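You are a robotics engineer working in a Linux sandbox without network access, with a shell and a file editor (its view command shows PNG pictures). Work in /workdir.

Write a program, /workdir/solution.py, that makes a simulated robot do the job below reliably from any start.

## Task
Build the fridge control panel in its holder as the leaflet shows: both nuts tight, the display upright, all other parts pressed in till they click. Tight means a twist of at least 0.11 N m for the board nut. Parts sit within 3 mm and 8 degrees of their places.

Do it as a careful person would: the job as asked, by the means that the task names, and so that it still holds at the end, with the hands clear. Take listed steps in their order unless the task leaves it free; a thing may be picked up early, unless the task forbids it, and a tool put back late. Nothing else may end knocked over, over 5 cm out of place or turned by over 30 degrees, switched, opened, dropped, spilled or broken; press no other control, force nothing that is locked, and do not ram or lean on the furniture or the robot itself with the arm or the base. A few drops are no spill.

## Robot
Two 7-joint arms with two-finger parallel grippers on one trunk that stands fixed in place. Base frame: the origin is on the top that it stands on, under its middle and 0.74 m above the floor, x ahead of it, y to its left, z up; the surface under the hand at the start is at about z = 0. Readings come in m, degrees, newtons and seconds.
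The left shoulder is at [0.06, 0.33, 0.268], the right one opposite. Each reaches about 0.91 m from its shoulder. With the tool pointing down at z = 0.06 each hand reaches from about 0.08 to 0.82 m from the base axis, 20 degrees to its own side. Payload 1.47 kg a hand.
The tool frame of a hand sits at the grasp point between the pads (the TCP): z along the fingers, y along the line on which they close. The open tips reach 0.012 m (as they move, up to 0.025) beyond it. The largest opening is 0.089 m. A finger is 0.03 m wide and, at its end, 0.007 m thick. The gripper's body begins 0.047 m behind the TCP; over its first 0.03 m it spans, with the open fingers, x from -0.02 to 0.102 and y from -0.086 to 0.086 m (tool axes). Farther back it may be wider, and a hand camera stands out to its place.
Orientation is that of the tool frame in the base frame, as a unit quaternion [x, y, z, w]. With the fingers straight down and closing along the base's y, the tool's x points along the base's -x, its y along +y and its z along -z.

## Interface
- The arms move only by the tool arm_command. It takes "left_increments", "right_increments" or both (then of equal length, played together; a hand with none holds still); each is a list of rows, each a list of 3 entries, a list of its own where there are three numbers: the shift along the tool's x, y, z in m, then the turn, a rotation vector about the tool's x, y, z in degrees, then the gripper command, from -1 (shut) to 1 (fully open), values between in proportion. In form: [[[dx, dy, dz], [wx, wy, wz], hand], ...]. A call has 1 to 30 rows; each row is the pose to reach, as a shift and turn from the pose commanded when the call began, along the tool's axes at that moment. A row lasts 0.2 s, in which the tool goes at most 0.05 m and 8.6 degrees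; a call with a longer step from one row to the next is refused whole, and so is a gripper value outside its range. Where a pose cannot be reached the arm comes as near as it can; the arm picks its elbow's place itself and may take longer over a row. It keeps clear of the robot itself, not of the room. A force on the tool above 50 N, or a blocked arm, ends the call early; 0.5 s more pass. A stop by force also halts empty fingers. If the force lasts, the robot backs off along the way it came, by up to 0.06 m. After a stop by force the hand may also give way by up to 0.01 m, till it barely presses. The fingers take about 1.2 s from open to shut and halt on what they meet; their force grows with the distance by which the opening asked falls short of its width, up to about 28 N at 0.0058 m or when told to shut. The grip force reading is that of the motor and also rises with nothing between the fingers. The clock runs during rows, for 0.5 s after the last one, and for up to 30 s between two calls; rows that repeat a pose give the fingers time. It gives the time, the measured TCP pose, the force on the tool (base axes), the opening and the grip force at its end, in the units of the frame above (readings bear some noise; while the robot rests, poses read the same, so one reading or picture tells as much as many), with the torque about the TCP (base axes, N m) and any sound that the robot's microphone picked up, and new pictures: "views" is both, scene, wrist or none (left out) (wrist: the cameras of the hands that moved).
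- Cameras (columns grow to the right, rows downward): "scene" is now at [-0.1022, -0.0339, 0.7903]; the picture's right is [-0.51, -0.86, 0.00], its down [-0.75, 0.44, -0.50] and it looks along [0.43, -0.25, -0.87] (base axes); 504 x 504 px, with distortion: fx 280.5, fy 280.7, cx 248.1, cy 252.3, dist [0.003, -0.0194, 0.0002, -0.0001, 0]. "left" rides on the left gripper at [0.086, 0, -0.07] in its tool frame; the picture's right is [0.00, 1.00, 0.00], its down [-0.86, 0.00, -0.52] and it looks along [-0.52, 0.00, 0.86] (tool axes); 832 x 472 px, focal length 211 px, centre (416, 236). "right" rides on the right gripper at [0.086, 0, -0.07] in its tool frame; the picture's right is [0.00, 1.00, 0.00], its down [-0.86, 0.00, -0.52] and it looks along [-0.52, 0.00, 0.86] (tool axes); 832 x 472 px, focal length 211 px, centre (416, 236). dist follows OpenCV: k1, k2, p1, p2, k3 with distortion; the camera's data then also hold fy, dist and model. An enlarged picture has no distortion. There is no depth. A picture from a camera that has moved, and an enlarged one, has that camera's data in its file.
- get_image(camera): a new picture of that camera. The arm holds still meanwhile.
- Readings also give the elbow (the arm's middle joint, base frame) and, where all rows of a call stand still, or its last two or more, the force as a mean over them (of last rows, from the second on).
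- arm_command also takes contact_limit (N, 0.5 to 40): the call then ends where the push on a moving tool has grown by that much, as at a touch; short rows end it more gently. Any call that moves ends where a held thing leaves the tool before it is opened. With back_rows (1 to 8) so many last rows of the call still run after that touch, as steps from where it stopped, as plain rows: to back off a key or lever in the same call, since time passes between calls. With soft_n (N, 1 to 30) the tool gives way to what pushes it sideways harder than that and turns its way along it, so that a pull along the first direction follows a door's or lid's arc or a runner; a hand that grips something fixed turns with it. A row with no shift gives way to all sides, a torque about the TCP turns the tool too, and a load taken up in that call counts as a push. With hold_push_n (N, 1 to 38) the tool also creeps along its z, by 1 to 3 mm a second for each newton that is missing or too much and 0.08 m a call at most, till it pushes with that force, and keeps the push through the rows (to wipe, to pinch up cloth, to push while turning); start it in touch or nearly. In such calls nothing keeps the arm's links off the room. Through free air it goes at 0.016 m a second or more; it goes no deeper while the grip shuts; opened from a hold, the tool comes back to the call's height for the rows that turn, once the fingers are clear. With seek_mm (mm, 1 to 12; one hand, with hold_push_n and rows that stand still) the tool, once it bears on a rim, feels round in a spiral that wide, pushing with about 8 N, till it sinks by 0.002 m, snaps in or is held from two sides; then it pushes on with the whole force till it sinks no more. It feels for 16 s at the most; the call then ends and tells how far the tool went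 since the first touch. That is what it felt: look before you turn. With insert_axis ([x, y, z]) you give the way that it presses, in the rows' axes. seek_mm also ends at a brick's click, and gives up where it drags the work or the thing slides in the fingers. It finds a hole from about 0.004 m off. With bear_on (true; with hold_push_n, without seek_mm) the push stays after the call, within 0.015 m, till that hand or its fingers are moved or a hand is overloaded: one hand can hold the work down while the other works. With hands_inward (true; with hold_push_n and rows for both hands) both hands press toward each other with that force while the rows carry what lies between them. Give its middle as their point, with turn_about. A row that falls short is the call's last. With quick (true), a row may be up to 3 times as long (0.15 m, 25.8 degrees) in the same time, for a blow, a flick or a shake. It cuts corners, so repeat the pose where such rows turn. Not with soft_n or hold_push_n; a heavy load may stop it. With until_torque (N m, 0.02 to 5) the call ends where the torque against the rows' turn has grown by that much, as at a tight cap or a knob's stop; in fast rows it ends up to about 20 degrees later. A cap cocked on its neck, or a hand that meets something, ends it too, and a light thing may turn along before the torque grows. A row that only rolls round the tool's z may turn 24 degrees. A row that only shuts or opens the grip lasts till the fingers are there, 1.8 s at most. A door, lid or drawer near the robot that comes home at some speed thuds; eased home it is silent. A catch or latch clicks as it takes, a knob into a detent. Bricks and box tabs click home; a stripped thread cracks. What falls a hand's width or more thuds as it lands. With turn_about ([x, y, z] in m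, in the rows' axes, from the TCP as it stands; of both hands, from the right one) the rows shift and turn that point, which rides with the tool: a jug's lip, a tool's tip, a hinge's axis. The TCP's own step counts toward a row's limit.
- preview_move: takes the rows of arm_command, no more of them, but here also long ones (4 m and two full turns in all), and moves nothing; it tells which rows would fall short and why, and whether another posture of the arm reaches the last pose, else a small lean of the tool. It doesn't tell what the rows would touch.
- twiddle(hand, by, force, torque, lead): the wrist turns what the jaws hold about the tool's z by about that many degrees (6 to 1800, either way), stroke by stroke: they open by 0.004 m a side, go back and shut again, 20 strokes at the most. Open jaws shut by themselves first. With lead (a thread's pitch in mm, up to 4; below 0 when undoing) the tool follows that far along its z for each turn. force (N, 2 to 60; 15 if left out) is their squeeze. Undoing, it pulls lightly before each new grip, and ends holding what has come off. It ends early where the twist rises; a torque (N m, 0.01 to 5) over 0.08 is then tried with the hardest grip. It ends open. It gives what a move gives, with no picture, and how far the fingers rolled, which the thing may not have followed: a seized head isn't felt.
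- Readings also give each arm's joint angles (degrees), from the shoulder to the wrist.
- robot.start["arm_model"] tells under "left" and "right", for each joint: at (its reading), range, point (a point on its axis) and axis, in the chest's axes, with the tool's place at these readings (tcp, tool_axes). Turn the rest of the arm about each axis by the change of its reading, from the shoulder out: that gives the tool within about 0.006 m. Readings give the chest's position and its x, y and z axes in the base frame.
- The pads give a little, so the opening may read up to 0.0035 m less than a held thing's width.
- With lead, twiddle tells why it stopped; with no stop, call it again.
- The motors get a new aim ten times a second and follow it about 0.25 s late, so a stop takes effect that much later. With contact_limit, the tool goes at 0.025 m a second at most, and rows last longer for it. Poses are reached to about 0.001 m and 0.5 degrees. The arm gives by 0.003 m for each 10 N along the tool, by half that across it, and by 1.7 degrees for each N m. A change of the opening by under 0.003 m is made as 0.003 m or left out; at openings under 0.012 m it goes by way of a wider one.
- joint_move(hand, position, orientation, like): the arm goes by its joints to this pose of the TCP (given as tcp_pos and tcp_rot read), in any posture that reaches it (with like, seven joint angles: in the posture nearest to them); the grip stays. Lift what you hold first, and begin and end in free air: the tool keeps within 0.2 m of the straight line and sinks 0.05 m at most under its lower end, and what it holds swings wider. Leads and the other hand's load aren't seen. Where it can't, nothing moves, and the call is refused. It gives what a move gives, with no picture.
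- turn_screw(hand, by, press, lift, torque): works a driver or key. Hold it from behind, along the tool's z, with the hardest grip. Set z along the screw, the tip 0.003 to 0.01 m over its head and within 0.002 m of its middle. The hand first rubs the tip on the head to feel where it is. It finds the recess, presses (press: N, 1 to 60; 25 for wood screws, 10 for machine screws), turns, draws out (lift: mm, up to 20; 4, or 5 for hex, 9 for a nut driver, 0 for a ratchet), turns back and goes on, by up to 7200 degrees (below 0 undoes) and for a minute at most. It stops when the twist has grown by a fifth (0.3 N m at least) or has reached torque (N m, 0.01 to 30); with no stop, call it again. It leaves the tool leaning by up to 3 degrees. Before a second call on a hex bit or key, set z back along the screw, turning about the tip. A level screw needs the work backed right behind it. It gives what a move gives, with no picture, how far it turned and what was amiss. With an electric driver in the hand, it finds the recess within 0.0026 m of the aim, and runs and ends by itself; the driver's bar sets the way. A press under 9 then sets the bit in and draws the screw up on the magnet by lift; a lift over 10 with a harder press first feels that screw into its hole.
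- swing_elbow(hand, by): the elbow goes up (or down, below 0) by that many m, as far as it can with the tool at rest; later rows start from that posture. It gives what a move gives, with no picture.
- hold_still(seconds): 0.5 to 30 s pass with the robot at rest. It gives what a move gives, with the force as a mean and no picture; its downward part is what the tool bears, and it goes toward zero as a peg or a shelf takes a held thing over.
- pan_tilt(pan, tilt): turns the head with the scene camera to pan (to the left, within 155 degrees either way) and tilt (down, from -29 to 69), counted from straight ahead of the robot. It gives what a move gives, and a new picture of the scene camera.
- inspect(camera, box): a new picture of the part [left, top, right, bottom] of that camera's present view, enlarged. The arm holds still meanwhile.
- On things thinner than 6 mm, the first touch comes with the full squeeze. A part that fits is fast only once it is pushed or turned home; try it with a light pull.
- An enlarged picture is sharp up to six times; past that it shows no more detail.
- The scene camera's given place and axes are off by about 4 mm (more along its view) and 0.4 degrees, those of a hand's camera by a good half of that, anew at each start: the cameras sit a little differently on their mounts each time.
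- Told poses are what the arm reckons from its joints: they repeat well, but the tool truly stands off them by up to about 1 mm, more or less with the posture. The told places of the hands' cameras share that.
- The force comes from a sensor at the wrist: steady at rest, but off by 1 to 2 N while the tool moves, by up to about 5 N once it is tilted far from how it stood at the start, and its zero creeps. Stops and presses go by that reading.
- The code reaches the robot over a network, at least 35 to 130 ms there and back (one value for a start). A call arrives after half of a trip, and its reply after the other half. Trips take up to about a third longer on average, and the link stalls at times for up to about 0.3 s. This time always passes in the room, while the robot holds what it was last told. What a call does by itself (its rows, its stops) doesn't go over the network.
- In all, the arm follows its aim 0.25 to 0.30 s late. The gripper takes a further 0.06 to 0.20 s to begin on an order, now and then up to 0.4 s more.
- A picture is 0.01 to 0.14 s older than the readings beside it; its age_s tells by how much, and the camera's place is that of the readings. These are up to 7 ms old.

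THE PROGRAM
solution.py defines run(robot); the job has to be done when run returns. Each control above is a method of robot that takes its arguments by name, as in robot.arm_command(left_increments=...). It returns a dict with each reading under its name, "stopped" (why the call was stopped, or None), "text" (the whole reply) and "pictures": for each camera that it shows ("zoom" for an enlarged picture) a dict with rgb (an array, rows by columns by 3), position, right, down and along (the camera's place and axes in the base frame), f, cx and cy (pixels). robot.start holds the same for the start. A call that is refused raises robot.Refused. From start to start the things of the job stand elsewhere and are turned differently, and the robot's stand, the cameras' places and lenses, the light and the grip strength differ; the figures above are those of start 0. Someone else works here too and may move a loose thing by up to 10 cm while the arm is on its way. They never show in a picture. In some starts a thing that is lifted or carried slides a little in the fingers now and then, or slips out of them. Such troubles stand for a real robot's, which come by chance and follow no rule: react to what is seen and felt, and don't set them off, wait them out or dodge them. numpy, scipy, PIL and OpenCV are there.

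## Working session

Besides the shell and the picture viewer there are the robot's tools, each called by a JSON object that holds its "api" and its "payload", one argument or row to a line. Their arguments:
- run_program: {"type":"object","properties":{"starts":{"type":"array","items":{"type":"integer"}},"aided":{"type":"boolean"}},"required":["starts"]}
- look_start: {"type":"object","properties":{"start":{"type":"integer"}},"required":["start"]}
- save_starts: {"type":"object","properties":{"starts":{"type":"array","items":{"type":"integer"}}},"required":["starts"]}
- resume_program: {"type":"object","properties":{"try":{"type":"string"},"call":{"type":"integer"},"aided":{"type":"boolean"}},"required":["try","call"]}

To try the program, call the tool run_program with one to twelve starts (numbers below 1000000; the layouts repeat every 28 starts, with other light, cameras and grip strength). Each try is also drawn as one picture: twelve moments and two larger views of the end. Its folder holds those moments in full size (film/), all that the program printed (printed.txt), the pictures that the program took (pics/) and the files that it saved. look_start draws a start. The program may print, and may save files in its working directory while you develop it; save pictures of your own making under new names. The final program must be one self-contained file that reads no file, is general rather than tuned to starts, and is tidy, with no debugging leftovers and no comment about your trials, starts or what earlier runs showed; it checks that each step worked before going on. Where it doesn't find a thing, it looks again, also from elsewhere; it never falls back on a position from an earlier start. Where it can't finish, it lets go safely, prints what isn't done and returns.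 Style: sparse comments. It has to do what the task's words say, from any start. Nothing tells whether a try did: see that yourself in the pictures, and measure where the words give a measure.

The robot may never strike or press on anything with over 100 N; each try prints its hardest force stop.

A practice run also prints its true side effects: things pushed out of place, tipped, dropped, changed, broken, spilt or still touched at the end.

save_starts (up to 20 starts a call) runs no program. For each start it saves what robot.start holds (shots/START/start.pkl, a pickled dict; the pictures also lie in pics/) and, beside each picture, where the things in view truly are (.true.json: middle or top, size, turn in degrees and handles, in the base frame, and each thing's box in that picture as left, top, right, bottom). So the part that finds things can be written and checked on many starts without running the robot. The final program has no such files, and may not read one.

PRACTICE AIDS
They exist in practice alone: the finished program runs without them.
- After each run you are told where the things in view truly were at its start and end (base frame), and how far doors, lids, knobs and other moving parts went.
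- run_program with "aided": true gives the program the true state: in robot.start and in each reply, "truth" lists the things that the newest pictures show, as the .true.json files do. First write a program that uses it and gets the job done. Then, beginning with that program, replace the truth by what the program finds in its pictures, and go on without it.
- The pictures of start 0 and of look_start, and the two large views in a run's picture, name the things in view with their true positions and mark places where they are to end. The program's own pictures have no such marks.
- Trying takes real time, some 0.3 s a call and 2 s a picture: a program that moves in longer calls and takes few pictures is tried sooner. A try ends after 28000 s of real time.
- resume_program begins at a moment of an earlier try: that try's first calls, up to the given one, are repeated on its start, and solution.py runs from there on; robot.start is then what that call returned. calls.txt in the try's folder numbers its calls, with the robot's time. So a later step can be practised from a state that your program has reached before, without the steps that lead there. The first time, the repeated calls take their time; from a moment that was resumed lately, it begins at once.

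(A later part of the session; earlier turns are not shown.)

{"api": "run_program", "payload": {
  "starts": [231,259,250,278,237,253,239,233,238,249,248,251],
  "aided": true
}}

```text
start 231: the program ran to its end; ended at 1166 s after 748 calls; force stops 0; side effects: none; picture: runs/035_start231/film.png
truly, at the start (base frame, m): circuit board middle [0.159, -0.28, 0.025], turned 86.0 degrees; board nut middle [0.101, -0.182, 0.006], turned -75.0 degrees; board nut middle [0.332, -0.246, 0.006], turned -144.0 degrees; fuse middle [0.387, -0.054, 0.015], turned -87.0 degrees; relay middle [0.439, -0.066, 0.009], turned -47.0 degrees; buzzer middle [0.247, 0.054, 0.009], turned -78.0 degrees; number display middle [0.208, -0.478, 0.009], turned 154.0 degrees; panel cover middle [0.391, -0.26, 0.017], turned -90.0 degrees; orange key cap middle [0.304, -0.44, 0.008], turned 144.0 degrees; blue key cap middle [0.409, -0.466, 0.008], turned -63.0 degrees; green key cap middle [0.273, -0.488, 0.008], turned 43.0 degrees; fuse rest middle [0.388, -0.054, 0.007], turned -87.0 degrees; leaflet middle [0.579, -0.252, 0.133], turned -92.0 degrees; panel back plate middle [0.265, -0.215, 0.026], turned -90.0 degrees; dishcloth middle [0.341, 0.174, 0.016], its own corners [[0.32, 0.156, 0.001], [0.338, 0.069, 0.009], [0.285, 0.182, 0.035], [0.431, 0.267, 0.001]], 32% lying open; board rest middle [0.175, -0.189, 0.006], turned -87.0 degrees
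truly, at the end (base frame, m): circuit board middle [0.267, -0.213, 0.039], turned -90.0 degrees; board nut middle [0.266, -0.076, 0.034], turned -57.0 degrees; fuse middle [0.267, -0.115, 0.038], turned -90.0 degrees; relay middle [0.267, -0.151, 0.038], turned -90.0 degrees; buzzer middle [0.267, -0.181, 0.038], turned -122.0 degrees; number display middle [0.267, -0.225, 0.038], turned -90.0 degrees; panel cover middle [0.266, -0.214, 0.038], turned 90.0 degrees; orange key cap middle [0.304, -0.44, 0.008], turned 144.0 degrees; blue key cap middle [0.409, -0.466, 0.008], turned -63.0 degrees; green key cap middle [0.273, -0.488, 0.008], turned 43.0 degrees; mist bottle middle [0.215, 0.367, 0.056], turned -90.0 degrees; scouring block middle [0.215, 0.296, 0.039], turned 0.0 degrees; teal cleaning caddy middle [0.375, 0.427, 0.023], turned -90.0 degrees; leaflet middle [0.594, 0.402, 0.133], turned -90.0 degrees; dishcloth middle [0.341, 0.174, 0.016], its own corners [[0.32, 0.156, 0.001], [0.338, 0.069, 0.009], [0.285, 0.182, 0.035], [0.431, 0.267, 0.001]], 32% lying open; drip cup middle [0.215, 0.438, 0.022], turned -90.0 degrees
Stopped, because the cover could not be fitted. Not fitted: cover, orange cap, blue cap, green cap.

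start 259: the program ran to its end; ended at 1141 s after 746 calls; force stops 0; side effects: none; picture: runs/035_start259/film.png
truly, at the start (base frame, m): circuit board middle [0.159, -0.28, 0.025], turned 86.0 degrees; board nut middle [0.101, -0.182, 0.006], turned -75.0 degrees; board nut middle [0.332, -0.246, 0.006], turned -144.0 degrees; fuse middle [0.387, -0.054, 0.015], turned -87.0 degrees; relay middle [0.439, -0.066, 0.009], turned -47.0 degrees; buzzer middle [0.247, 0.054, 0.009], turned -78.0 degrees; number display middle [0.208, -0.478, 0.009], turned 154.0 degrees; panel cover middle [0.391, -0.26, 0.017], turned -90.0 degrees; orange key cap middle [0.304, -0.44, 0.008], turned 144.0 degrees; blue key cap middle [0.409, -0.466, 0.008], turned -63.0 degrees; green key cap middle [0.273, -0.488, 0.008], turned 43.0 degrees; fuse rest middle [0.388, -0.054, 0.007], turned -87.0 degrees; leaflet middle [0.579, -0.252, 0.133], turned -92.0 degrees; panel back plate middle [0.265, -0.215, 0.026], turned -90.0 degrees; dishcloth middle [0.341, 0.174, 0.016], its own corners [[0.32, 0.156, 0.001], [0.338, 0.069, 0.009], [0.285, 0.182, 0.035], [0.431, 0.267, 0.001]], 32% lying open; board rest middle [0.175, -0.189, 0.006], turned -87.0 degrees
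truly, at the end (base frame, m): circuit board middle [0.267, -0.216, 0.039], turned -90.0 degrees; board nut middle [0.266, -0.352, 0.034], turned 120.0 degrees; fuse middle [0.267, -0.117, 0.038], turned -90.0 degrees; relay middle [0.267, -0.154, 0.038], turned -90.0 degrees; buzzer middle [0.267, -0.184, 0.038], turned -123.0 degrees; number display middle [0.267, -0.228, 0.038], turned -90.0 degrees; panel cover middle [0.265, -0.215, 0.038], turned 90.0 degrees; orange key cap middle [0.304, -0.44, 0.008], turned 144.0 degrees; blue key cap middle [0.409, -0.466, 0.008], turned -63.0 degrees; green key cap middle [0.273, -0.488, 0.008], turned 43.0 degrees; mist bottle middle [0.215, 0.367, 0.056], turned -90.0 degrees; scouring block middle [0.215, 0.296, 0.039], turned 0.0 degrees; teal cleaning caddy middle [0.375, 0.427, 0.023], turned -90.0 degrees; leaflet middle [0.594, 0.402, 0.133], turned -90.0 degrees; dishcloth middle [0.341, 0.174, 0.016], its own corners [[0.32, 0.156, 0.001], [0.338, 0.069, 0.009], [0.285, 0.182, 0.035], [0.431, 0.267, 0.001]], 32% lying open; drip cup middle [0.215, 0.438, 0.022], turned -90.0 degrees
Stopped, because the cover could not be fitted. Not fitted: cover, orange cap, blue cap, green cap.

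start 250: the program ran to its end; ended at 1007 s after 652 calls; force stops 0; side effects: none; picture: runs/035_start250/film.png
truly, at the start (base frame, m): circuit board middle [0.168, -0.304, 0.02], turned 85.0 degrees; board nut middle [0.187, -0.014, 0.006], turned -84.0 degrees; board nut middle [0.088, -0.18, 0.006], turned 2.0 degrees; fuse middle [0.478, 0.007, 0.015], turned -81.0 degrees; relay middle [0.388, 0.062, 0.009], turned 13.0 degrees; buzzer middle [0.409, -0.197, 0.009], turned 41.0 degrees; number display middle [0.318, -0.426, 0.009], turned 37.0 degrees; panel cover middle [0.477, -0.209, 0.017], turned -90.0 degrees; orange key cap middle [0.357, -0.373, 0.008], turned 16.0 degrees; blue key cap middle [0.384, -0.311, 0.008], turned -93.0 degrees; green key cap middle [0.393, -0.066, 0.008], turned 156.0 degrees; fuse rest middle [0.479, 0.007, 0.007], turned -81.0 degrees; leaflet middle [0.625, -0.185, 0.133], turned -91.0 degrees; panel back plate middle [0.315, -0.165, 0.026], turned -90.0 degrees; dishcloth middle [0.391, 0.224, 0.016], its own corners [[0.37, 0.205, 0.001], [0.388, 0.119, 0.009], [0.335, 0.232, 0.035], [0.481, 0.317, 0.001]], 32% lying open; board rest middle [0.213, -0.157, 0.006], turned -92.0 degrees
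truly, at the end (base frame, m): circuit board middle [0.316, -0.165, 0.039], turned -90.0 degrees; fuse middle [0.316, -0.066, 0.038], turned -90.0 degrees; relay middle [0.316, -0.103, 0.038], turned 90.0 degrees; buzzer middle [0.316, -0.133, 0.038], turned -5.0 degrees; number display middle [0.316, -0.177, 0.038], turned -90.0 degrees; panel cover middle [0.315, -0.165, 0.038], turned 90.0 degrees; orange key cap middle [0.357, -0.373, 0.008], turned 16.0 degrees; blue key cap middle [0.384, -0.311, 0.008], turned -93.0 degrees; green key cap middle [0.393, -0.066, 0.008], turned 156.0 degrees; scouring block middle [0.265, 0.346, 0.039], turned 0.0 degrees; mist bottle middle [0.265, 0.417, 0.056], turned -90.0 degrees; dishcloth middle [0.391, 0.224, 0.016], its own corners [[0.37, 0.205, 0.001], [0.388, 0.119, 0.009], [0.335, 0.232, 0.035], [0.481, 0.317, 0.001]], 32% lying open; drip cup middle [0.265, 0.488, 0.022], turned -90.0 degrees; teal cleaning caddy middle [0.425, 0.477, 0.023], turned -90.0 degrees
Stopped, because the cover could not be fitted. Not fitted: cover, orange cap, blue cap, green cap.

start 278: the program ran to its end; ended at 1077 s after 706 calls; force stops 0; side effects: none; picture: runs/035_start278/film.png
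truly, at the start (base frame, m): circuit board middle [0.168, -0.304, 0.02], turned 85.0 degrees; board nut middle [0.187, -0.014, 0.006], turned -84.0 degrees; board nut middle [0.088, -0.18, 0.006], turned 2.0 degrees; fuse middle [0.478, 0.007, 0.015], turned -81.0 degrees; relay middle [0.388, 0.062, 0.009], turned 13.0 degrees; buzzer middle [0.409, -0.197, 0.009], turned 41.0 degrees; number display middle [0.318, -0.426, 0.009], turned 37.0 degrees; panel cover middle [0.477, -0.209, 0.017], turned -90.0 degrees; orange key cap middle [0.357, -0.373, 0.008], turned 16.0 degrees; blue key cap middle [0.384, -0.311, 0.008], turned -93.0 degrees; green key cap middle [0.393, -0.065, 0.008], turned 156.0 degrees; panel back plate middle [0.315, -0.165, 0.026], turned -90.0 degrees; board rest middle [0.213, -0.157, 0.006], turned -92.0 degrees; fuse rest middle [0.479, 0.007, 0.007], turned -81.0 degrees; leaflet middle [0.625, -0.184, 0.133], turned -91.0 degrees; dishcloth middle [0.391, 0.224, 0.016], its own corners [[0.37, 0.206, 0.001], [0.388, 0.119, 0.009], [0.335, 0.232, 0.035], [0.481, 0.317, 0.001]], 32% lying open
truly, at the end (base frame, m): circuit board middle [0.316, -0.166, 0.039], turned -90.0 degrees; board nut middle [0.316, -0.303, 0.034], turned -133.0 degrees; fuse middle [0.316, -0.067, 0.038], turned -90.0 degrees; relay middle [0.316, -0.104, 0.038], turned 0.0 degrees; buzzer middle [0.316, -0.134, 0.038], turned 40.0 degrees; number display middle [0.316, -0.178, 0.038], turned -91.0 degrees; panel cover middle [0.316, -0.165, 0.038], turned 90.0 degrees; orange key cap middle [0.357, -0.373, 0.008], turned 16.0 degrees; blue key cap middle [0.384, -0.311, 0.008], turned -93.0 degrees; green key cap middle [0.393, -0.065, 0.008],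 turned 156.0 degrees; scouring block middle [0.265, 0.346, 0.039], turned 0.0 degrees; mist bottle middle [0.265, 0.417, 0.056], turned -90.0 degrees; dishcloth middle [0.391, 0.224, 0.016], its own corners [[0.37, 0.206, 0.001], [0.388, 0.119, 0.009], [0.335, 0.232, 0.035], [0.481, 0.317, 0.001]], 32% lying open; drip cup middle [0.265, 0.488, 0.022], turned -90.0 degrees; teal cleaning caddy middle [0.425, 0.477, 0.023], turned -90.0 degrees
Stopped, because the cover could not be fitted. Not fitted: cover, orange cap, blue cap, green cap.

start 237: the program ran to its end; ended at 1148 s after 707 calls; force stops 0; side effects: none; picture: runs/035_start237/film.png
truly, at the start (base frame, m): circuit board middle [0.193, -0.225, 0.02], turned 85.0 degrees; board nut middle [0.115, -0.104, 0.006], turned 53.0 degrees; board nut middle [0.394, -0.359, 0.006], turned 99.0 degrees; fuse middle [0.413, -0.003, 0.015], turned -90.0 degrees; relay middle [0.36, 0.064, 0.009], turned 131.0 degrees; buzzer middle [0.502, 0.03, 0.009], turned 171.0 degrees; number display middle [0.26, 0.119, 0.009], turned 19.0 degrees; panel cover middle [0.474, -0.16, 0.017], turned 91.0 degrees; orange key cap middle [0.413, -0.408, 0.008], turned 175.0 degrees; blue key cap middle [0.329, -0.421, 0.008], turned -28.0 degrees; green key cap middle [0.194, -0.42, 0.008], turned 66.0 degrees; leaflet middle [0.642, -0.194, 0.133], turned -93.0 degrees; fuse rest middle [0.413, -0.003, 0.007], turned -90.0 degrees; panel back plate middle [0.315, -0.165, 0.026], turned -90.0 degrees; board rest middle [0.231, -0.13, 0.006], turned -88.0 degrees; dishcloth middle [0.391, 0.224, 0.016], its own corners [[0.37, 0.205, 0.001], [0.388, 0.119, 0.009], [0.335, 0.232, 0.035],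 [0.481, 0.317, 0.001]], 32% lying open
truly, at the end (base frame, m): circuit board middle [0.315, -0.165, 0.039], turned -90.0 degrees; board nut middle [0.315, -0.027, 0.034], turned 140.0 degrees; fuse middle [0.316, -0.067, 0.038], turned -90.0 degrees; relay middle [0.316, -0.103, 0.038], turned 89.0 degrees; buzzer middle [0.315, -0.133, 0.038], turned 80.0 degrees; number display middle [0.315, -0.177, 0.038], turned -90.0 degrees; panel cover middle [0.315, -0.165, 0.035], turned -90.0 degrees; orange key cap middle [0.315, -0.217, 0.054], turned 116.0 degrees; blue key cap middle [0.315, -0.243, 0.054], turned 3.0 degrees; green key cap middle [0.315, -0.269, 0.054], turned 155.0 degrees; scouring block middle [0.265, 0.346, 0.039], turned 0.0 degrees; mist bottle middle [0.265, 0.417, 0.056], turned -90.0 degrees; dishcloth middle [0.391, 0.224, 0.016], its own corners [[0.37, 0.205, 0.001], [0.388, 0.119, 0.009], [0.335, 0.232, 0.035], [0.481, 0.317, 0.001]], 32% lying open; leaflet middle [0.644, 0.452, 0.133], turned -90.0 degrees; teal cleaning caddy middle [0.425, 0.477, 0.023], turned -90.0 degrees
The panel is built.

start 253: the program ran to its end; ended at 1082 s after 690 calls; force stops 0; side effects: none; picture: runs/035_start253/film.png
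truly, at the start (base frame, m): circuit board middle [0.106, -0.027, 0.013], turned 87.0 degrees; board nut middle [0.242, 0.005, 0.006], turned 70.0 degrees; board nut middle [0.293, -0.432, 0.006], turned -172.0 degrees; fuse middle [0.387, 0.01, 0.015], turned -90.0 degrees; relay middle [0.524, 0.033, 0.009], turned 113.0 degrees; buzzer middle [0.369, -0.16, 0.009], turned 164.0 degrees; number display middle [0.469, -0.419, 0.009], turned 106.0 degrees; panel cover middle [0.472, -0.181, 0.017], turned -92.0 degrees; orange key cap middle [0.256, -0.345, 0.008], turned -3.0 degrees; blue key cap middle [0.342, -0.396, 0.008], turned 110.0 degrees; green key cap middle [0.401, -0.406, 0.008], turned 31.0 degrees; fuse rest middle [0.388, 0.01, 0.007], turned -90.0 degrees; leaflet middle [0.634, -0.223, 0.133], turned -92.0 degrees; panel back plate middle [0.315, -0.165, 0.026], turned -90.0 degrees; dishcloth middle [0.391, 0.224, 0.016], its own corners [[0.37, 0.206, 0.001], [0.388, 0.119, 0.009], [0.335, 0.232, 0.035], [0.481, 0.317, 0.001]], 32% lying open; board rest middle [0.174, -0.215, 0.006], turned -85.0 degrees
truly, at the end (base frame, m): circuit board middle [0.317, -0.165, 0.039], turned -90.0 degrees; board nut middle [0.316, -0.026, 0.034], turned 21.0 degrees; board nut middle [0.316, -0.302, 0.034], turned -102.0 degrees; fuse middle [0.317, -0.067, 0.038], turned -90.0 degrees; relay middle [0.317, -0.103, 0.038], turned 179.0 degrees; buzzer middle [0.317, -0.133, 0.038], turned 167.0 degrees; number display middle [0.317, -0.177, 0.038], turned -90.0 degrees; panel cover middle [0.316, -0.164, 0.038], turned 90.0 degrees; orange key cap middle [0.256, -0.345, 0.008], turned -3.0 degrees; blue key cap middle [0.342, -0.396, 0.008],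 turned 110.0 degrees; green key cap middle [0.401, -0.406, 0.008], turned 31.0 degrees; scouring block middle [0.265, 0.346, 0.039], turned 0.0 degrees; mist bottle middle [0.265, 0.417, 0.056], turned -90.0 degrees; dishcloth middle [0.391, 0.224, 0.016], its own corners [[0.37, 0.206, 0.001], [0.388, 0.119, 0.009], [0.335, 0.232, 0.035], [0.481, 0.317, 0.001]], 32% lying open; drip cup middle [0.265, 0.488, 0.022], turned -90.0 degrees; teal cleaning caddy middle [0.425, 0.477, 0.023], turned -90.0 degrees
Stopped, because the cover could not be fitted. Not fitted: cover, orange cap, blue cap, green cap.

start 239: the program ran to its end; ended at 1084 s after 705 calls; force stops 0; side effects: none; picture: runs/035_start239/film.png
truly, at the start (base frame, m): circuit board middle [0.191, -0.226, 0.021], turned 91.0 degrees; board nut middle [0.103, -0.178, 0.006], turned 2.0 degrees; board nut middle [0.206, -0.667, 0.006], turned -115.0 degrees; fuse middle [0.387, -0.197, 0.015], turned -91.0 degrees; relay middle [0.317, -0.078, 0.009], turned 88.0 degrees; buzzer middle [0.391, -0.503, 0.009], turned 56.0 degrees; number display middle [0.478, -0.154, 0.009], turned 33.0 degrees; panel cover middle [0.48, -0.365, 0.017], turned -90.0 degrees; orange key cap middle [0.396, -0.296, 0.008], turned -130.0 degrees; green key cap middle [0.426, -0.377, 0.008], turned -133.0 degrees; panel back plate middle [0.315, -0.365, 0.026], turned -90.0 degrees; leaflet middle [0.633, -0.335, 0.133], turned -93.0 degrees; dishcloth middle [0.391, 0.024, 0.016], its own corners [[0.37, 0.005, 0.001], [0.388, -0.081, 0.009], [0.335, 0.032, 0.035], [0.481, 0.117, 0.001]], 32% lying open; board rest middle [0.218, -0.417, 0.006], turned -90.0 degrees; fuse rest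 middle [0.387, -0.197, 0.007], turned -91.0 degrees; scouring block middle [0.265, 0.146, 0.039], turned 0.0 degrees
truly, at the end (base frame, m): circuit board middle [0.315, -0.366, 0.039], turned -90.0 degrees; board nut middle [0.316, -0.228, 0.034], turned -41.0 degrees; fuse middle [0.315, -0.268, 0.038], turned -90.0 degrees; relay middle [0.315, -0.304, 0.038], turned 91.0 degrees; buzzer middle [0.315, -0.334, 0.038], turned 57.0 degrees; number display middle [0.316, -0.378, 0.038], turned -90.0 degrees; panel cover middle [0.316, -0.366, 0.038], turned 90.0 degrees; orange key cap middle [0.396, -0.296, 0.008], turned -130.0 degrees; blue key cap middle [0.109, -0.438, 0.008], turned -8.0 degrees; green key cap middle [0.426, -0.377, 0.008], turned -133.0 degrees; handle divider middle [0.41, 0.455, 0.069], turned -90.0 degrees; mist bottle middle [0.265, 0.217, 0.056], turned -90.0 degrees; scrubbing brush middle [0.265, 0.43, 0.039], turned -90.0 degrees; drip cup middle [0.265, 0.288, 0.022], turned -90.0 degrees; teal cleaning caddy middle [0.425, 0.277, 0.023], turned -90.0 degrees; scouring block middle [0.265, 0.146, 0.039], turned 0.0 degrees
Stopped, because the cover could not be fitted. Not fitted: cover, orange cap, blue cap, green cap.

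start 233: the program ran to its end; ended at 1069 s after 691 calls; force stops 0; side effects: none; picture: runs/035_start233/film.png
truly, at the start (base frame, m): circuit board middle [0.173, -0.644, 0.013], turned -15.0 degrees; board nut middle [0.208, -0.21, 0.006], turned -152.0 degrees; board nut middle [0.159, -0.493, 0.006], turned -127.0 degrees; fuse middle [0.393, -0.202, 0.015], turned -72.0 degrees; relay middle [0.443, -0.131, 0.009], turned -63.0 degrees; buzzer middle [0.23, -0.119, 0.009], turned 97.0 degrees; number display middle [0.158, -0.26, 0.009], turned 79.0 degrees; panel cover middle [0.48, -0.365, 0.017], turned -90.0 degrees; orange key cap middle [0.413, -0.279, 0.008], turned 8.0 degrees; blue key cap middle [0.488, -0.589, 0.008], turned 153.0 degrees; green key cap middle [0.418, -0.564, 0.008], turned -154.0 degrees; dishcloth middle [0.391, 0.024, 0.016], its own corners [[0.37, 0.005, 0.001], [0.388, -0.081, 0.009], [0.335, 0.032, 0.035], [0.481, 0.117, 0.001]], 32% lying open; fuse rest middle [0.393, -0.202, 0.007], turned -72.0 degrees; scouring block middle [0.265, 0.146, 0.039], turned 0.0 degrees; panel back plate middle [0.315, -0.365, 0.026], turned -90.0 degrees; leaflet middle [0.637, -0.31, 0.133], turned -85.0 degrees
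truly, at the end (base frame, m): circuit board middle [0.315, -0.366, 0.039], turned -90.0 degrees; board nut middle [0.316, -0.228, 0.034], turned -170.0 degrees; fuse middle [0.315, -0.268, 0.038], turned -90.0 degrees; relay middle [0.315, -0.304, 0.038], turned -90.0 degrees; buzzer middle [0.315, -0.334, 0.038], turned 52.0 degrees; number display middle [0.315, -0.378, 0.038], turned -90.0 degrees; panel cover middle [0.316, -0.365, 0.038], turned 90.0 degrees; orange key cap middle [0.413, -0.279, 0.008], turned 8.0 degrees; blue key cap middle [0.488, -0.589, 0.008], turned 153.0 degrees; green key cap middle [0.418, -0.564, 0.008], turned -154.0 degrees; handle divider middle [0.41, 0.455, 0.069], turned -90.0 degrees; mist bottle middle [0.265, 0.217, 0.056], turned -90.0 degrees; scrubbing brush middle [0.265, 0.43, 0.039], turned -90.0 degrees; drip cup middle [0.265, 0.288, 0.022], turned -90.0 degrees; teal cleaning caddy middle [0.425, 0.277, 0.023], turned -90.0 degrees; scouring block middle [0.265, 0.146, 0.039], turned 0.0 degrees
Stopped, because the cover could not be fitted. Not fitted: cover, orange cap, blue cap, green cap.

start 238: the program ran to its end; ended at 1125 s after 737 calls; force stops 0; side effects: none; picture: runs/035_start238/film.png
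truly, at the start (base frame, m): circuit board middle [0.191, -0.132, 0.025], turned -101.0 degrees; board nut middle [0.083, -0.152, 0.006], turned -117.0 degrees; board nut middle [0.149, -0.226, 0.006], turned 35.0 degrees; fuse middle [0.366, 0.055, 0.015], turned -92.0 degrees; relay middle [0.409, -0.264, 0.009], turned 117.0 degrees; buzzer middle [0.324, -0.389, 0.009], turned 78.0 degrees; number display middle [0.375, -0.417, 0.009], turned -71.0 degrees; panel cover middle [0.48, -0.154, 0.017], turned -86.0 degrees; orange key cap middle [0.19, -0.414, 0.008], turned 109.0 degrees; green key cap middle [0.41, -0.199, 0.008], turned 146.0 degrees; leaflet middle [0.636, -0.1, 0.133], turned -91.0 degrees; fuse rest middle [0.367, 0.055, 0.007], turned -92.0 degrees; panel back plate middle [0.315, -0.165, 0.026], turned -90.0 degrees; board rest middle [0.226, -0.169, 0.006], turned -91.0 degrees; dishcloth middle [0.391, 0.224, 0.016], its own corners [[0.37, 0.205, 0.001], [0.388, 0.119, 0.009], [0.335, 0.232, 0.035], [0.481, 0.317, 0.001]], 32% lying open
truly, at the end (base frame, m): circuit board middle [0.316, -0.167, 0.039], turned -90.0 degrees; board nut middle [0.315, -0.028, 0.034], turned -134.0 degrees; fuse middle [0.316, -0.068, 0.038], turned -90.0 degrees; relay middle [0.316, -0.105, 0.038], turned 91.0 degrees; buzzer middle [0.316, -0.135, 0.038], turned 49.0 degrees; number display middle [0.316, -0.179, 0.038], turned -90.0 degrees; panel cover middle [0.315, -0.165, 0.038], turned 90.0 degrees; orange key cap middle [0.19, -0.414, 0.008], turned 109.0 degrees; blue key cap middle [0.093, -0.26, 0.008], turned -104.0 degrees; green key cap middle [0.41, -0.199, 0.008], turned 146.0 degrees; scouring block middle [0.265, 0.346, 0.039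], turned 0.0 degrees; mist bottle middle [0.265, 0.417, 0.056], turned -90.0 degrees; dishcloth middle [0.391, 0.224, 0.016], its own corners [[0.37, 0.205, 0.001], [0.388, 0.119, 0.009], [0.335, 0.232, 0.035], [0.481, 0.317, 0.001]], 32% lying open; drip cup middle [0.265, 0.488, 0.022], turned -90.0 degrees; teal cleaning caddy middle [0.425, 0.477, 0.023], turned -90.0 degrees
Stopped, because the cover could not be fitted. Not fitted: cover, orange cap, blue cap, green cap.

start 249: the program crashed; ended at 2440 s after 1400 calls; force stops 0; side effects: fp key orange is still touched; picture: runs/035_start249/film.png
truly, at the start (base frame, m): circuit board middle [0.195, -0.309, 0.022], turned -106.0 degrees; board nut middle [0.333, -0.14, 0.006], turned 1.0 degrees; board nut middle [0.355, -0.573, 0.006], turned -110.0 degrees; fuse middle [0.39, -0.172, 0.015], turned -72.0 degrees; relay middle [0.475, -0.123, 0.009], turned -150.0 degrees; buzzer middle [0.207, -0.525, 0.009], turned -167.0 degrees; number display middle [0.289, -0.039, 0.009], turned -138.0 degrees; panel cover middle [0.477, -0.386, 0.017], turned -94.0 degrees; orange key cap middle [0.226, -0.561, 0.008], turned -168.0 degrees; blue key cap middle [0.198, -0.612, 0.008], turned -112.0 degrees; green key cap middle [0.149, -0.56, 0.008], turned -17.0 degrees; dishcloth middle [0.391, 0.024, 0.016], its own corners [[0.37, 0.006, 0.001], [0.388, -0.081, 0.009], [0.335, 0.032, 0.035], [0.481, 0.117, 0.001]], 32% lying open; fuse rest middle [0.39, -0.172, 0.007], turned -72.0 degrees; leaflet middle [0.644, 0.252, 0.133], turned -90.0 degrees; scouring block middle [0.265, 0.146, 0.039], turned 0.0 degrees; leaflet middle [0.631, -0.32, 0.133], turned -91.0 degrees
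truly, at the end (base frame, m): circuit board middle [0.317, -0.369, 0.037], turned -90.0 degrees; board nut middle [0.316, -0.226, 0.034], turned -124.0 degrees; fuse middle [0.317, -0.271, 0.037], turned -90.0 degrees; relay middle [0.317, -0.307, 0.037], turned -91.0 degrees; buzzer middle [0.317, -0.337, 0.036], turned -167.0 degrees; number display middle [0.317, -0.381, 0.036], turned -90.0 degrees; panel cover middle [0.316, -0.365, 0.036], turned 90.0 degrees; orange key cap middle [0.316, -0.417, 0.061], turned 25.0 degrees; green key cap middle [0.149, -0.56, 0.008], turned -17.0 degrees; panel back plate middle [0.316, -0.364, 0.026], turned -90.0 degrees; board rest middle [0.22, -0.358, 0.006], turned -92.0 degrees; fuse rest middle [0.39, -0.172, 0.007], turned -72.0 degrees; leaflet middle [0.631, -0.32, 0.133], turned -91.0 degrees; handle divider middle [0.41, 0.455, 0.069], turned -90.0 degrees; mist bottle middle [0.265, 0.217, 0.056], turned -90.0 degrees; scrubbing brush middle [0.265, 0.43, 0.039], turned -90.0 degrees
_main
  File "<frozen runpy>", line 88, in _run_code
  File "solution.py", line 2350, in run
    try: _run(L)
         ~~~~^^^
  File "solution.py", line 2203, in run
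    builder.build()
    ~~~~~~~~~~~~~^^
  File "solution.py", line 2247, in g
    try: r=f(s,*a,**k)
           ~^^^^^^^^^^
  File "solution.py", line 2185, in build
    self.install(thing)
    ~~~~~~~~~~~~^^^^^^^
  File "solution.py", line 2314, in _install
    _S['b'] = s; return _in(s, t)
                        ~~~^^^^^^
  File "solution.py", line 2176, in install
    return self.fit(thing, upside_down)
           ~~~~~~~~^^^^^^^^^^^^^^^^^^^^
  File "solution.py", line 2247, in g
    try: r=f(s,*a,**k)
           ~^^^^^^^^^^
  File "solution.py", line 2161, in fit
    fast = self.insert(thing)
  File "solution.py", line 2145, in insert
    self.lower(seat)
    ~~~~~~~~~~^^^^^^
  File "solution.py", line 2326, in _lower
    try: return _lo(s, seat)
                ~~~^^^^^^^^^
  File "solution.py", line 1998, in lower
    arm.shift(EZ * (home + hover - arm.tool.p[2]), 0.004)
    ~~~~~~~~~^^^^^^^^^^^^^^^^^^^^^^^^^^^^^^^^^^^^^^^^^^^^
  File "solution.py", line 1252, in shift
    return self.move(self.tool.shifted(by), step, **options)
           ~~~~~~~~~^^^^^^^^^^^^^^^^^^^^^^^^^^^^^^^^^^^^^^^^
  File "solution.py", line 1238, in move
    return self.play(straight(self.tool, pose, max(step, distance / 29)), **options)
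           ~~~~~~~~~^^^^^^^^^^^^^^^^^^^^^^^^^^^^^^^^^^^^^^^^^^^^^^^^^^^^^^^^^^^^^^^^
  File "solution.py", line 2304, in _play2
    if 'seek_mm' not in k: return _play(s, poses, **k)
                                  ~~~~~^^^^^^^^^^^^^^^
  File "solution.py", line 1234, in play
    return self.command([(step.p, np.degrees(turn_vector(step.R)), self.grip) for step in steps], **options)
           ~~~~~~~~~~~~^^^^^^^^^^^^^^^^^^^^^^^^^^^^^^^^^^^^^^^^^^^^^^^^^^^^^^^^^^^^^^^^^^^^^^^^^^^^^^^^^^^^^
  File "solution.py", line 1229, in command
    return self.link.call('arm_command', **{f'{self.side}_increments': rows}, **options)
           ~~~~~~~~~~~~~~^^^^^^^^^^^^^^^^^^^^^^^^^^^^^^^^^^^^^^^^^^^^^^^^^^^^^^^^^^^^^^^
  File "solution.py", line 2226, in _c
    if _S['n']>_S.get('calls',1400) or _S['t']>_S.get('secs',2600): raise SystemError('dev budget')
                                                                    ^^^^^^^^^^^^^^^^^^^^^^^^^^^^^^^
SystemError: dev budget

start 248: the program ran to its end; ended at 1050 s after 662 calls; force stops 0; side effects: none; picture: runs/035_start248/film.png
truly, at the start (base frame, m): circuit board middle [0.12, -0.109, 0.015], turned 178.0 degrees; board nut middle [0.305, 0.064, 0.006], turned -24.0 degrees; board nut middle [0.268, -0.387, 0.006], turned 116.0 degrees; fuse middle [0.398, -0.044, 0.015], turned -104.0 degrees; relay middle [0.133, -0.209, 0.009], turned 147.0 degrees; buzzer middle [0.398, -0.209, 0.009], turned -25.0 degrees; number display middle [0.382, -0.428, 0.009], turned -41.0 degrees; panel cover middle [0.475, -0.096, 0.017], turned -93.0 degrees; orange key cap middle [0.196, -0.355, 0.008], turned -126.0 degrees; green key cap middle [0.222, -0.409, 0.008], turned 28.0 degrees; leaflet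 middle [0.641, -0.146, 0.133], turned -93.0 degrees; fuse rest middle [0.399, -0.044, 0.007], turned -104.0 degrees; panel back plate middle [0.315, -0.165, 0.026], turned -90.0 degrees; board rest middle [0.221, -0.136, 0.006], turned -88.0 degrees; dishcloth middle [0.391, 0.224, 0.016], its own corners [[0.37, 0.205, 0.001], [0.388, 0.119, 0.009], [0.335, 0.232, 0.035], [0.481, 0.317, 0.001]], 32% lying open
truly, at the end (base frame, m): circuit board middle [0.316, -0.165, 0.039], turned -90.0 degrees; board nut middle [0.315, -0.027, 0.034], turned -41.0 degrees; board nut middle [0.315, -0.303, 0.034], turned 126.0 degrees; fuse middle [0.316, -0.067, 0.038], turned -90.0 degrees; relay middle [0.316, -0.103, 0.038], turned -179.0 degrees; buzzer middle [0.316, -0.133, 0.038], turned -69.0 degrees; number display middle [0.316, -0.177, 0.038], turned -91.0 degrees; panel cover middle [0.315, -0.165, 0.038], turned 90.0 degrees; orange key cap middle [0.196, -0.355, 0.008], turned -126.0 degrees; blue key cap middle [0.128, -0.403, 0.008], turned 9.0 degrees; green key cap middle [0.222, -0.409, 0.008], turned 28.0 degrees; scouring block middle [0.265, 0.346, 0.039], turned 0.0 degrees; mist bottle middle [0.265, 0.417, 0.056], turned -90.0 degrees; dishcloth middle [0.391, 0.224, 0.016], its own corners [[0.37, 0.205, 0.001], [0.388, 0.119, 0.009], [0.335, 0.232, 0.035], [0.481, 0.317, 0.001]], 32% lying open; drip cup middle [0.265, 0.488, 0.022], turned -90.0 degrees; teal cleaning caddy middle [0.425, 0.477, 0.023], turned -90.0 degrees
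Stopped, because the cover could not be fitted. Not fitted: cover, orange cap, blue cap, green cap.

start 251: the program ran to its end; ended at 1096 s after 714 calls; force stops 0; side effects: none; picture: runs/035_start251/film.png
truly, at the start (base frame, m): circuit board middle [0.211, -0.052, 0.025], turned 92.0 degrees; board nut middle [0.4, -0.061, 0.006], turned -79.0 degrees; board nut middle [0.207, -0.284, 0.006], turned -121.0 degrees; fuse middle [0.405, 0.013, 0.015], turned -98.0 degrees; relay middle [0.386, 0.089, 0.009], turned 64.0 degrees; number display middle [0.399, -0.214, 0.009], turned 147.0 degrees; panel cover middle [0.483, -0.083, 0.017], turned -94.0 degrees; orange key cap middle [0.303, -0.46, 0.008], turned 78.0 degrees; blue key cap middle [0.247, -0.414, 0.008], turned -119.0 degrees; green key cap middle [0.203, -0.403, 0.008], turned -118.0 degrees; fuse rest middle [0.405, 0.013, 0.007], turned -98.0 degrees; leaflet middle [0.648, -0.209, 0.133], turned -93.0 degrees; panel back plate middle [0.315, -0.165, 0.026], turned -90.0 degrees; board rest middle [0.207, -0.134, 0.006], turned -88.0 degrees; dishcloth middle [0.391, 0.224, 0.016], its own corners [[0.37, 0.206, 0.001], [0.388, 0.119, 0.009], [0.335, 0.232, 0.035], [0.481, 0.317, 0.001]], 32% lying open
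truly, at the end (base frame, m): circuit board middle [0.315, -0.163, 0.039], turned -90.0 degrees; board nut middle [0.316, -0.302, 0.034], turned -113.0 degrees; board nut middle [0.316, -0.026, 0.034], turned 103.0 degrees; fuse middle [0.316, -0.065, 0.039], turned -90.0 degrees; relay middle [0.315, -0.101, 0.038], turned 1.0 degrees; buzzer middle [0.315, -0.131, 0.038], turned -92.0 degrees; number display middle [0.315, -0.175, 0.038], turned -90.0 degrees; panel cover middle [0.315, -0.164, 0.038], turned 90.0 degrees; orange key cap middle [0.303, -0.46, 0.008], turned 78.0 degrees; blue key cap middle [0.247, -0.414, 0.008], turned -119.0 degrees; green key cap middle [0.203, -0.403, 0.008], turned -118.0 degrees; scouring block middle [0.265, 0.346, 0.039], turned 0.0 degrees; mist bottle middle [0.265, 0.417, 0.056], turned -90.0 degrees; dishcloth middle [0.391, 0.224, 0.016], its own corners [[0.37, 0.206, 0.001], [0.388, 0.119, 0.009], [0.335, 0.232, 0.035], [0.481, 0.317, 0.001]], 32% lying open; drip cup middle [0.265, 0.488, 0.022], turned -90.0 degrees; teal cleaning caddy middle [0.425, 0.477, 0.023], turned -90.0 degrees
Stopped, because the cover could not be fitted. Not fitted: cover, orange cap, blue cap, green cap.
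```

```bash
cd /workdir; grep -h "best sight cover" runs/035_*/trace.txt | head -3 | cut -c1-150; for d in runs/035_*; do echo "== $d"; grep "take == board" $d/trace.txt | cut -c1-130; grep -m2 "measure_hold board" $d/trace.txt | tail -1 | cut -c1-140;  grep -A1 SEEK $d/trace.txt | grep -v "^--" | head -8 | sed 's/TRUE//; s/ it sank and bears again.*/ sank/' | cut -c1-120 | paste - - ; done
```

```text
 654 t1046   best sight cover s0.87 m0.60 n254 d[ 0.9 -0.4  0. ] tilt0.0  TRUE err[ 0.5  0.6 -0. ] yaw179.8 tilt0 z[0.0, 0.034]
 581 t933   best sight cover s0.93 m0.60 n254 d[-0.9  0.   0. ] tilt0.0  TRUE err[-0.6  0.1 -0. ] yaw-179.9 tilt0 z[0.0, 0.034]
 598 t987   best sight cover s0.83 m0.60 n254 d[-0.7  1.6  0. ] tilt0.0  TRUE err[ 0.3  2.1 -0. ] yaw-0.3 tilt0 z[0.0, 0.034]
== runs/035_start231
  53 t77 take == board right g12@65,0,13 o12.5 lean2 q[ 90. -16. -31. 161. 163. -36. 166.]
  65 t88 measure_hold board s0.59 hold[-65.7  -0.7  31.1] TRUE err[-0.5  0.3  3.5] yaw-0.3 tilt6 z[0.025, 0.074]
 547 t889 SEEK buzzer 8.9s moved [ 0.8 -4.6 -3.6] F [-0.6  0.3  0.9] None  sank	 548 t889    after   err[ 0.2 -0.3  0.3] yaw0.0 tilt1 z[0.03, 0.048]
 587 t946 SEEK relay 9.6s moved [-3.4 -1.5 -3.5] F [ 2.3 -1.1 -0.1] None  sank	 588 t946    after   err[ 0.  -0.5 -0.5] yaw-0.1 tilt1 z[0.03, 0.049]
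 627 t1009 SEEK display 12.5s moved [-3.4 -1.6 -3.5] F [ 0.7 -0.2  1.3] None  sank	 628 t1009    after   err[-0.5  0.3 -0.4] yaw0.2 tilt1 z[0.031, 0.049]
== runs/035_start233
  45 t60 take == board right g26@-62,0,13 o26.0 lean0 q[-66. -16. -16. 161.  -8.  35. -60.]
  54 t69 measure_hold board s0.88 hold[62.8 -0.1 28. ] TRUE err[-0.6 -0.   0.6] yaw0.1 tilt1 z[0.042, 0.069]
 472 t771 SEEK buzzer 3.7s moved [ 0.3 -2.9 -4.5] F [0.4 1.7 0.8] snap  sank	 473 t771    after   err[-0.3  0.  -0.3] yaw0.0 tilt0 z[0.029, 0.046]
 495 t803 SEEK relay 7.4s moved [ 2.3 -3.  -3.6] F [0.1 2.  0.9] None  sank	 496 t803    after   err[-0.  -0.4 -0.7] yaw0.4 tilt1 z[0.03, 0.049]
== runs/035_start237
  47 t74 take == board right g12@65,0,13 o11.9 lean22 q[ 85.  -5.   6. 160. 139. -34.  42.]
  54 t81 measure_hold board s0.90 hold[64.6  0.1 28.3] TRUE err[0.3 1.  1.2] yaw0.0 tilt0 z[0.041, 0.068]
 498 t843 SEEK buzzer 9.2s moved [ 1.9 -1.7 -2.9] F [-1.5  0.9  1.3] None  sank	 499 t843    after   err[ 1.3  0.2 -0.3] yaw0.0 tilt1 z[0.03, 0.048]
 538 t901 SEEK relay 7.6s moved [-0.4  1.9 -2.5] F [-0.2  0.1  1.2] None  sank	 539 t901    after   err[ 1.3  0.5 -0.4] yaw-0.2 tilt1 z[0.03, 0.049]
 582 t962 SEEK display 6.8s moved [ 2.1 -2.5 -2.8] F [-1.8  0.8  1.4] None  sank	 583 t962    after   err[ 1.2  1.4 -0.1] yaw-0.3 tilt1 z[0.03, 0.049]
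 640 t1050 SEEK orange cap 3.9s moved [-0.3  1.8 -6.1] F [-0.2  0.8  0.9] snap  sank	 641 t1050    after   err[ 1.   0.3 -0.4] yaw0.0 tilt0 z[0.046, 0.062]
== runs/035_start238
  47 t70 take == board right g30@4,0,13 o30.0 lean0 q[ 32. -38.  31. 173.  27.  44. -42.]
  51 t72 measure_hold board s0.88 hold[ 3.9 -0.  28.2] TRUE err[ 0.2 -0.4  0.2] yaw0.2 tilt1 z[0.041, 0.07]
 481 t794 SEEK buzzer 9.0s moved [ 0.4 -3.4 -3.8] F [-0.5  1.6  1.4] None  sank	 482 t794    after   err[-0.1 -0.2 -0.5] yaw0.0 tilt0 z[0.03, 0.048]
 557 t901 SEEK display 8.3s moved [-3.1  1.7 -2.6] F [0.6 0.1 2.7] None  sank	 558 t901    after   err[-0.1 -1.  -0.4] yaw0.2 tilt1 z[0.03, 0.049]
== runs/035_start239
  47 t60 take == board right g12@65,0,13 o12.1 lean3 q[ 70. -39. -22. 176. -22.  46. -23.]
  53 t66 measure_hold board s0.86 hold[-64.6   0.1  27.7] TRUE err[-0.4  0.3  0.1] yaw0.3 tilt0 z[0.041, 0.068]
 535 t860 SEEK relay 6.3s moved [-1.  -2.1 -2.8] F [-0.2  0.5  0.7] None  sank	 536 t860    after   err[ 0.5  0.4 -0.5] yaw0.4 tilt1 z[0.03, 0.049]
 577 t919 SEEK display 7.2s moved [-0.9 -2.3 -2.9] F [-0.3  0.5  0.6] None  sank	 578 t919    after   err[ 0.8 -0.2 -0.2] yaw0.4 tilt0 z[0.03, 0.049]
== runs/035_start248
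  48 t73 take == board right g26@-62,0,13 o26.0 lean1 q[ 35. -33.  32. 171.  26.  40.  45.]
  56 t80 measure_hold board s0.89 hold[-61.8   0.1  27.6] TRUE err[ 0.6 -0.1  0.3] yaw-0.2 tilt0 z[0.041, 0.068]
 461 t771 SEEK buzzer 2.0s moved [ 0.3 -0.6 -4. ] F [ 0.6 -0.1 -0.3] snap  sank	 462 t771    after   err[-0.5 -0.1 -0.1] yaw0.0 tilt0 z[0.029, 0.046]
 502 t839 SEEK relay 6.2s moved [ 2.4 -1.3 -3. ] F [ 0.3  0.6 -0.2] None  sank	 503 t839    after   err[ 0.5  0.6 -1. ] yaw-0.2 tilt1 z[0.03, 0.049]
 543 t900 SEEK display 7.5s moved [-1.3 -0.5 -2.2] F [ 2.1 -0.6 -0.1] None  sank	 544 t900    after   err[-0.5  0.3 -0.3] yaw0.4 tilt1 z[0.03, 0.049]
== runs/035_start249
  53 t68 take == board right g26@-62,0,13 o26.0 lean4 q[ 72. -22. -38. 161. 161. -35. 157.]
  59 t72 measure_hold board s0.83 hold[-61.   -0.1  27.9] TRUE err[-1.1  0.4  0.3] yaw0.1 tilt0 z[0.041, 0.069]
 745 t1381 SEEK display 17.2s moved [ 4.3 -0.7 -0.8] F [0.  1.8 9.1] None 	 746 t1381    after   err[-0.3 -9.4  2.3] yaw0.1 tilt2 z[0.029, 0.049]
 915 t1659 SEEK display 6.4s moved [-1.5 -1.1 -2.4] F [-0.5  0.7  3.6] None  sank	 916 t1659    after   err[ 0.6 -0.7  2.2] yaw-0.2 tilt1 z[0.028, 0.047]
1005 t1803 SEEK orange cap 17.4s moved [ 0.2 -3.3 -0.6] F [2.  0.2 9.1] None 	1006 t1803    after   err[-0.1  0.5 -0.9] yaw0.0 tilt0 z[0.053, 0.069]
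1040 t1848 SEEK orange cap 17.2s moved [ 3.6 -0.9 -0.5] F [-1.6  2.3  9.6] None 	1041 t1848    after   err[-0.2  0.8 -1.2] yaw0.0 tilt0 z[0.053, 0.069]
== runs/035_start250
  46 t70 take == board right g5@65,0,13 o5.3 lean1 q[  12.  -20.   21.  163. -168.  -37.  116.]
  59 t83 measure_hold board s0.91 hold[-63.4  -0.   39.3] TRUE err[-0.2  0.7  0.8] yaw0.0 tilt3 z[0.032, 0.073]
 467 t766 SEEK buzzer 9.2s moved [-1.5 -3.2 -3.4] F [-0.8  0.7  0.9] None  sank	 468 t766    after   err[-0.5 -0.1 -0.1] yaw0.0 tilt0 z[0.03, 0.048]
 532 t858 SEEK display 8.4s moved [-2.9  1.1 -2.1] F [1.1 0.1 0. ] None  sank	 533 t858    after   err[-0.6  0.2 -0. ] yaw-0.0 tilt1 z[0.031, 0.049]
== runs/035_start251
  50 t73 take == board right g30@4,0,13 o30.0 lean3 q[ 30. -17.  34. 160.  20.  32. -46.]
  58 t82 measure_hold board s0.86 hold[-3.6 -0.  27.7] TRUE err[0.  1.2 0.1] yaw-0.2 tilt0 z[0.043, 0.069]
 506 t819 SEEK buzzer 11.6s moved [-2.8 -2.8 -3.6] F [ 1.6 -0.7 -0.1] None  sank	 507 t819    after   err[-0.2 -0.9  0.8] yaw0.0 tilt1 z[0.03, 0.048]
 548 t879 SEEK relay 8.9s moved [ 3.8 -1.7 -3.5] F [ 0.9  0.2 -0.2] None  sank	 549 t879    after   err[-0.2 -0.4 -0.6] yaw-0.4 tilt1 z[0.03, 0.049]
 587 t932 SEEK display 5.2s moved [-1.8  2.3 -2.5] F [ 1.  -0.4  0.6] None  sank	 588 t932    after   err[-0.3  0.5 -0.4] yaw0.5 tilt0 z[0.03, 0.049]
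== runs/035_start253
  48 t70 take == board right g5@91,0,13 o4.8 lean0 q[ 51.   0.  32. 143.  -0.  37.  -4.]
  55 t77 measure_hold board s0.87 hold[-91.3   0.3  34.9] TRUE err[ 0.1 -0.3  0.9] yaw0.1 tilt0 z[0.042, 0.069]
 496 t810 SEEK buzzer 10.9s moved [ 0.8 -4.9 -4. ] F [-0.9  0.6  1. ] None  sank	 497 t810    after   err[ 0.3 -1.5  0.4] yaw0.0 tilt1 z[0.03, 0.048]
 526 t852 SEEK relay 8.0s moved [-0.2  1.6 -3.4] F [ 0.2 -1.2  1.2] None  sank	 527 t852    after   err[0.2 0.4 0.8] yaw-0.4 tilt1 z[0.03, 0.049]
 578 t940 SEEK display 6.5s moved [ 2.2 -2.7 -2.3] F [-2.   0.3  1.3] None  sank	 579 t940    after   err[-0.  -0.3  0.5] yaw-0.0 tilt0 z[0.03, 0.049]
== runs/035_start259
  53 t77 take == board right g12@65,0,13 o12.4 lean3 q[ 91. -16. -32. 160. 163. -36. 166.]
  66 t90 measure_hold board s0.48 hold[-64.7  -0.5  27.1] TRUE err[-0.5 -1.2  7.3] yaw-0.2 tilt5 z[0.025, 0.072]
 546 t884 SEEK relay 5.4s moved [ 2.5 -0.5 -2.4] F [-0.8  1.5  0.6] None  sank	 547 t884    after   err[ 0.2 -0.9  0.4] yaw0.3 tilt0 z[0.03, 0.049]
 589 t942 SEEK display 4.4s moved [-0.4  2.3 -2.5] F [ 1.6 -0.6  0.3] None  sank	 590 t942    after   err[ 0.1  0.1 -0.6] yaw-0.3 tilt1 z[0.03, 0.049]
== runs/035_start278
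  47 t68 take == board right g5@65,0,13 o5.2 lean0 q[  13.  -20.   19.  164. -168.  -36.  115.]
  60 t81 measure_hold board s0.80 hold[-64.3   0.2  36.2] TRUE err[-0.6  0.3 -0.1] yaw-0.1 tilt0 z[0.043, 0.07]
 473 t773 SEEK buzzer 6.4s moved [ 0.4 -2.3 -2.9] F [-0.7  0.7  0.6] None  sank	 474 t773    after   err[-0.5 -0.7  0.1] yaw0.0 tilt1 z[0.03, 0.048]
 520 t835 SEEK relay 8.6s moved [ 3.  -1.1 -3.9] F [-0.3  0.5  0.7] None  sank	 521 t835    after   err[ 1.  -0.5 -0.6] yaw0.6 tilt0 z[0.03, 0.049]
 563 t898 SEEK display 9.6s moved [-3.3  1.2 -3.8] F [ 1.5 -0.5  0.8] None  sank	 564 t898    after   err[-0.2  0.8 -0.7] yaw0.2 tilt0 z[0.03, 0.049]
```

```bash
cd /workdir; grep -h -A2 "measure_base cover" runs/035_start237/trace.txt runs/033_start204/trace.txt | grep "fit aim" | cut -c1-100; sed -n '/best sight cover/,$p' runs/035_start253/trace.txt | cut -c1-150 | head -30; grep -h "Trying" runs/035_*/trace.txt | sort | uniq -c
```

```text
 633 t1039   fit aim pin/plate s0.86 n15 d[-0.6  0.3  0. ] r[0. 0. 0.] 
 656 t1069   fit aim pin/plate s0.93 n16 d[0.3 0.2 0. ] r[0. 0. 0.] 
 691 t1130   fit aim pin/plate s0.71 n17 d[-0.6 -0.2  0. ] r[0. 0. 0.] 
 637 t1042   fit aim pin/plate s0.77 n17 d[0.3 0.1 0. ] r[0. 0. 0.] 
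 691 t1139   fit aim pin/plate s0.78 n16 d[0.4 0.1 0. ] r[0. 0. 0.] 
 714 t1168   fit aim pin/plate s0.66 n19 d[ 0.4 -0.   0. ] r[0. 0. 0.] 
 594 t964   best sight cover s0.78 m0.60 n252 d[0.  0.3 0. ] tilt0.0  TRUE err[-0.1  0.5  0. ] yaw-179.6 tilt0 z[0.0, 0.034]
 597 t969 sink 0.0 of 18 F[-0.6 -0.9  0. ]
 599 t973 take == cover right g56@0,0,13 o55.9 lean0 q[ 23.   4.  -3. 134.   0.  42. -69.]
 602 t978 measure_hold cover s0.77 hold[ 0.4 -0.1 43.1] TRUE err[-0.5 -2.4 -0.3] yaw-179.7 tilt0 z[0.064, 0.098]
 604 t980 measure_hold cover s0.78 hold[ 0.4 -0.1 43.1] TRUE err[ 0.3 -2.4 -0.7] yaw179.8 tilt0 z[0.034, 0.069]
 607 t986 sink 3.3 of 18 F[-1.4 -0.8  0.3]
 610 t990 push False ((9, 16),)
 620 t1004 sink 6.0 of 12 F[-0.6 -1.   0.8]
 620 t1004 touch 2.0
 625 t1012 push False ((12, 20, 28, 37),)
 625 t1012 RAISE fit Misfit the cover does not click
Trying again: the cover does not click.
 630 t1018   fit measure_plate pin/plate s0.00 n0 d[ 4. -4.  0.] r[ 0.   0.  -0.9] 
 630 t1018 RAISE fit Trouble the back plate is not in sight
Trying again: the back plate is not in sight.
 635 t1023   fit measure_plate pin/plate s0.00 n0 d[ 4. -4.  0.] r[ 0.   0.  -0.9] 
 635 t1023 RAISE fit Trouble the back plate is not in sight
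Trying again: the back plate is not in sight.
 639 t1028   fit measure_plate pin/plate s0.00 n0 d[ 4. -4.  0.] r[ 0.   0.  -0.9] 
 639 t1028 RAISE fit Trouble the back plate is not in sight
Trying again: the back plate is not in sight.
 643 t1032   fit measure_plate pin/plate s0.00 n0 d[ 4. -4.  0.] r[ 0.   0.  -0.9] 
 643 t1032 RAISE fit Trouble the back plate is not in sight
Trying again: the back plate is not in sight.
 648 t1037   fit measure_plate pin/plate s0.00 n0 d[ 4. -4.  0.] r[ 0.   0.  -0.9] 
 648 t1037 RAISE fit Trouble the back plate is not in sight
Trying again: the back plate is not in sight.
 652 t1042   fit measure_plate pin/plate s0.00 n0 d[ 4. -4.  0.] r[ 0.   0.  -0.9] 
 652 t1042 RAISE fit Trouble the back plate is not in sight
Trying again: the back plate is not in sight.
    130 Trying again: the back plate is not in sight.
      1 Trying again: the buzzer is not where it was seen.
     10 Trying again: the cover does not click.
      4 Trying again: the display does not click.
      1 Trying again: the display has moved.
      1 Trying again: the display is not in its place.
      5 Trying again: the display is out of reach.
      2 Trying again: the fingers do not get round the display.
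      1 Trying again: the nut is not where it was seen.
      2 Trying again: the orange cap does not go into its place.
      1 Trying again: the orange cap is not in the fingers.
      1 Trying again: the orange cap is not where it was seen.
      1 Trying again: the right arm was stopped on its way.
```

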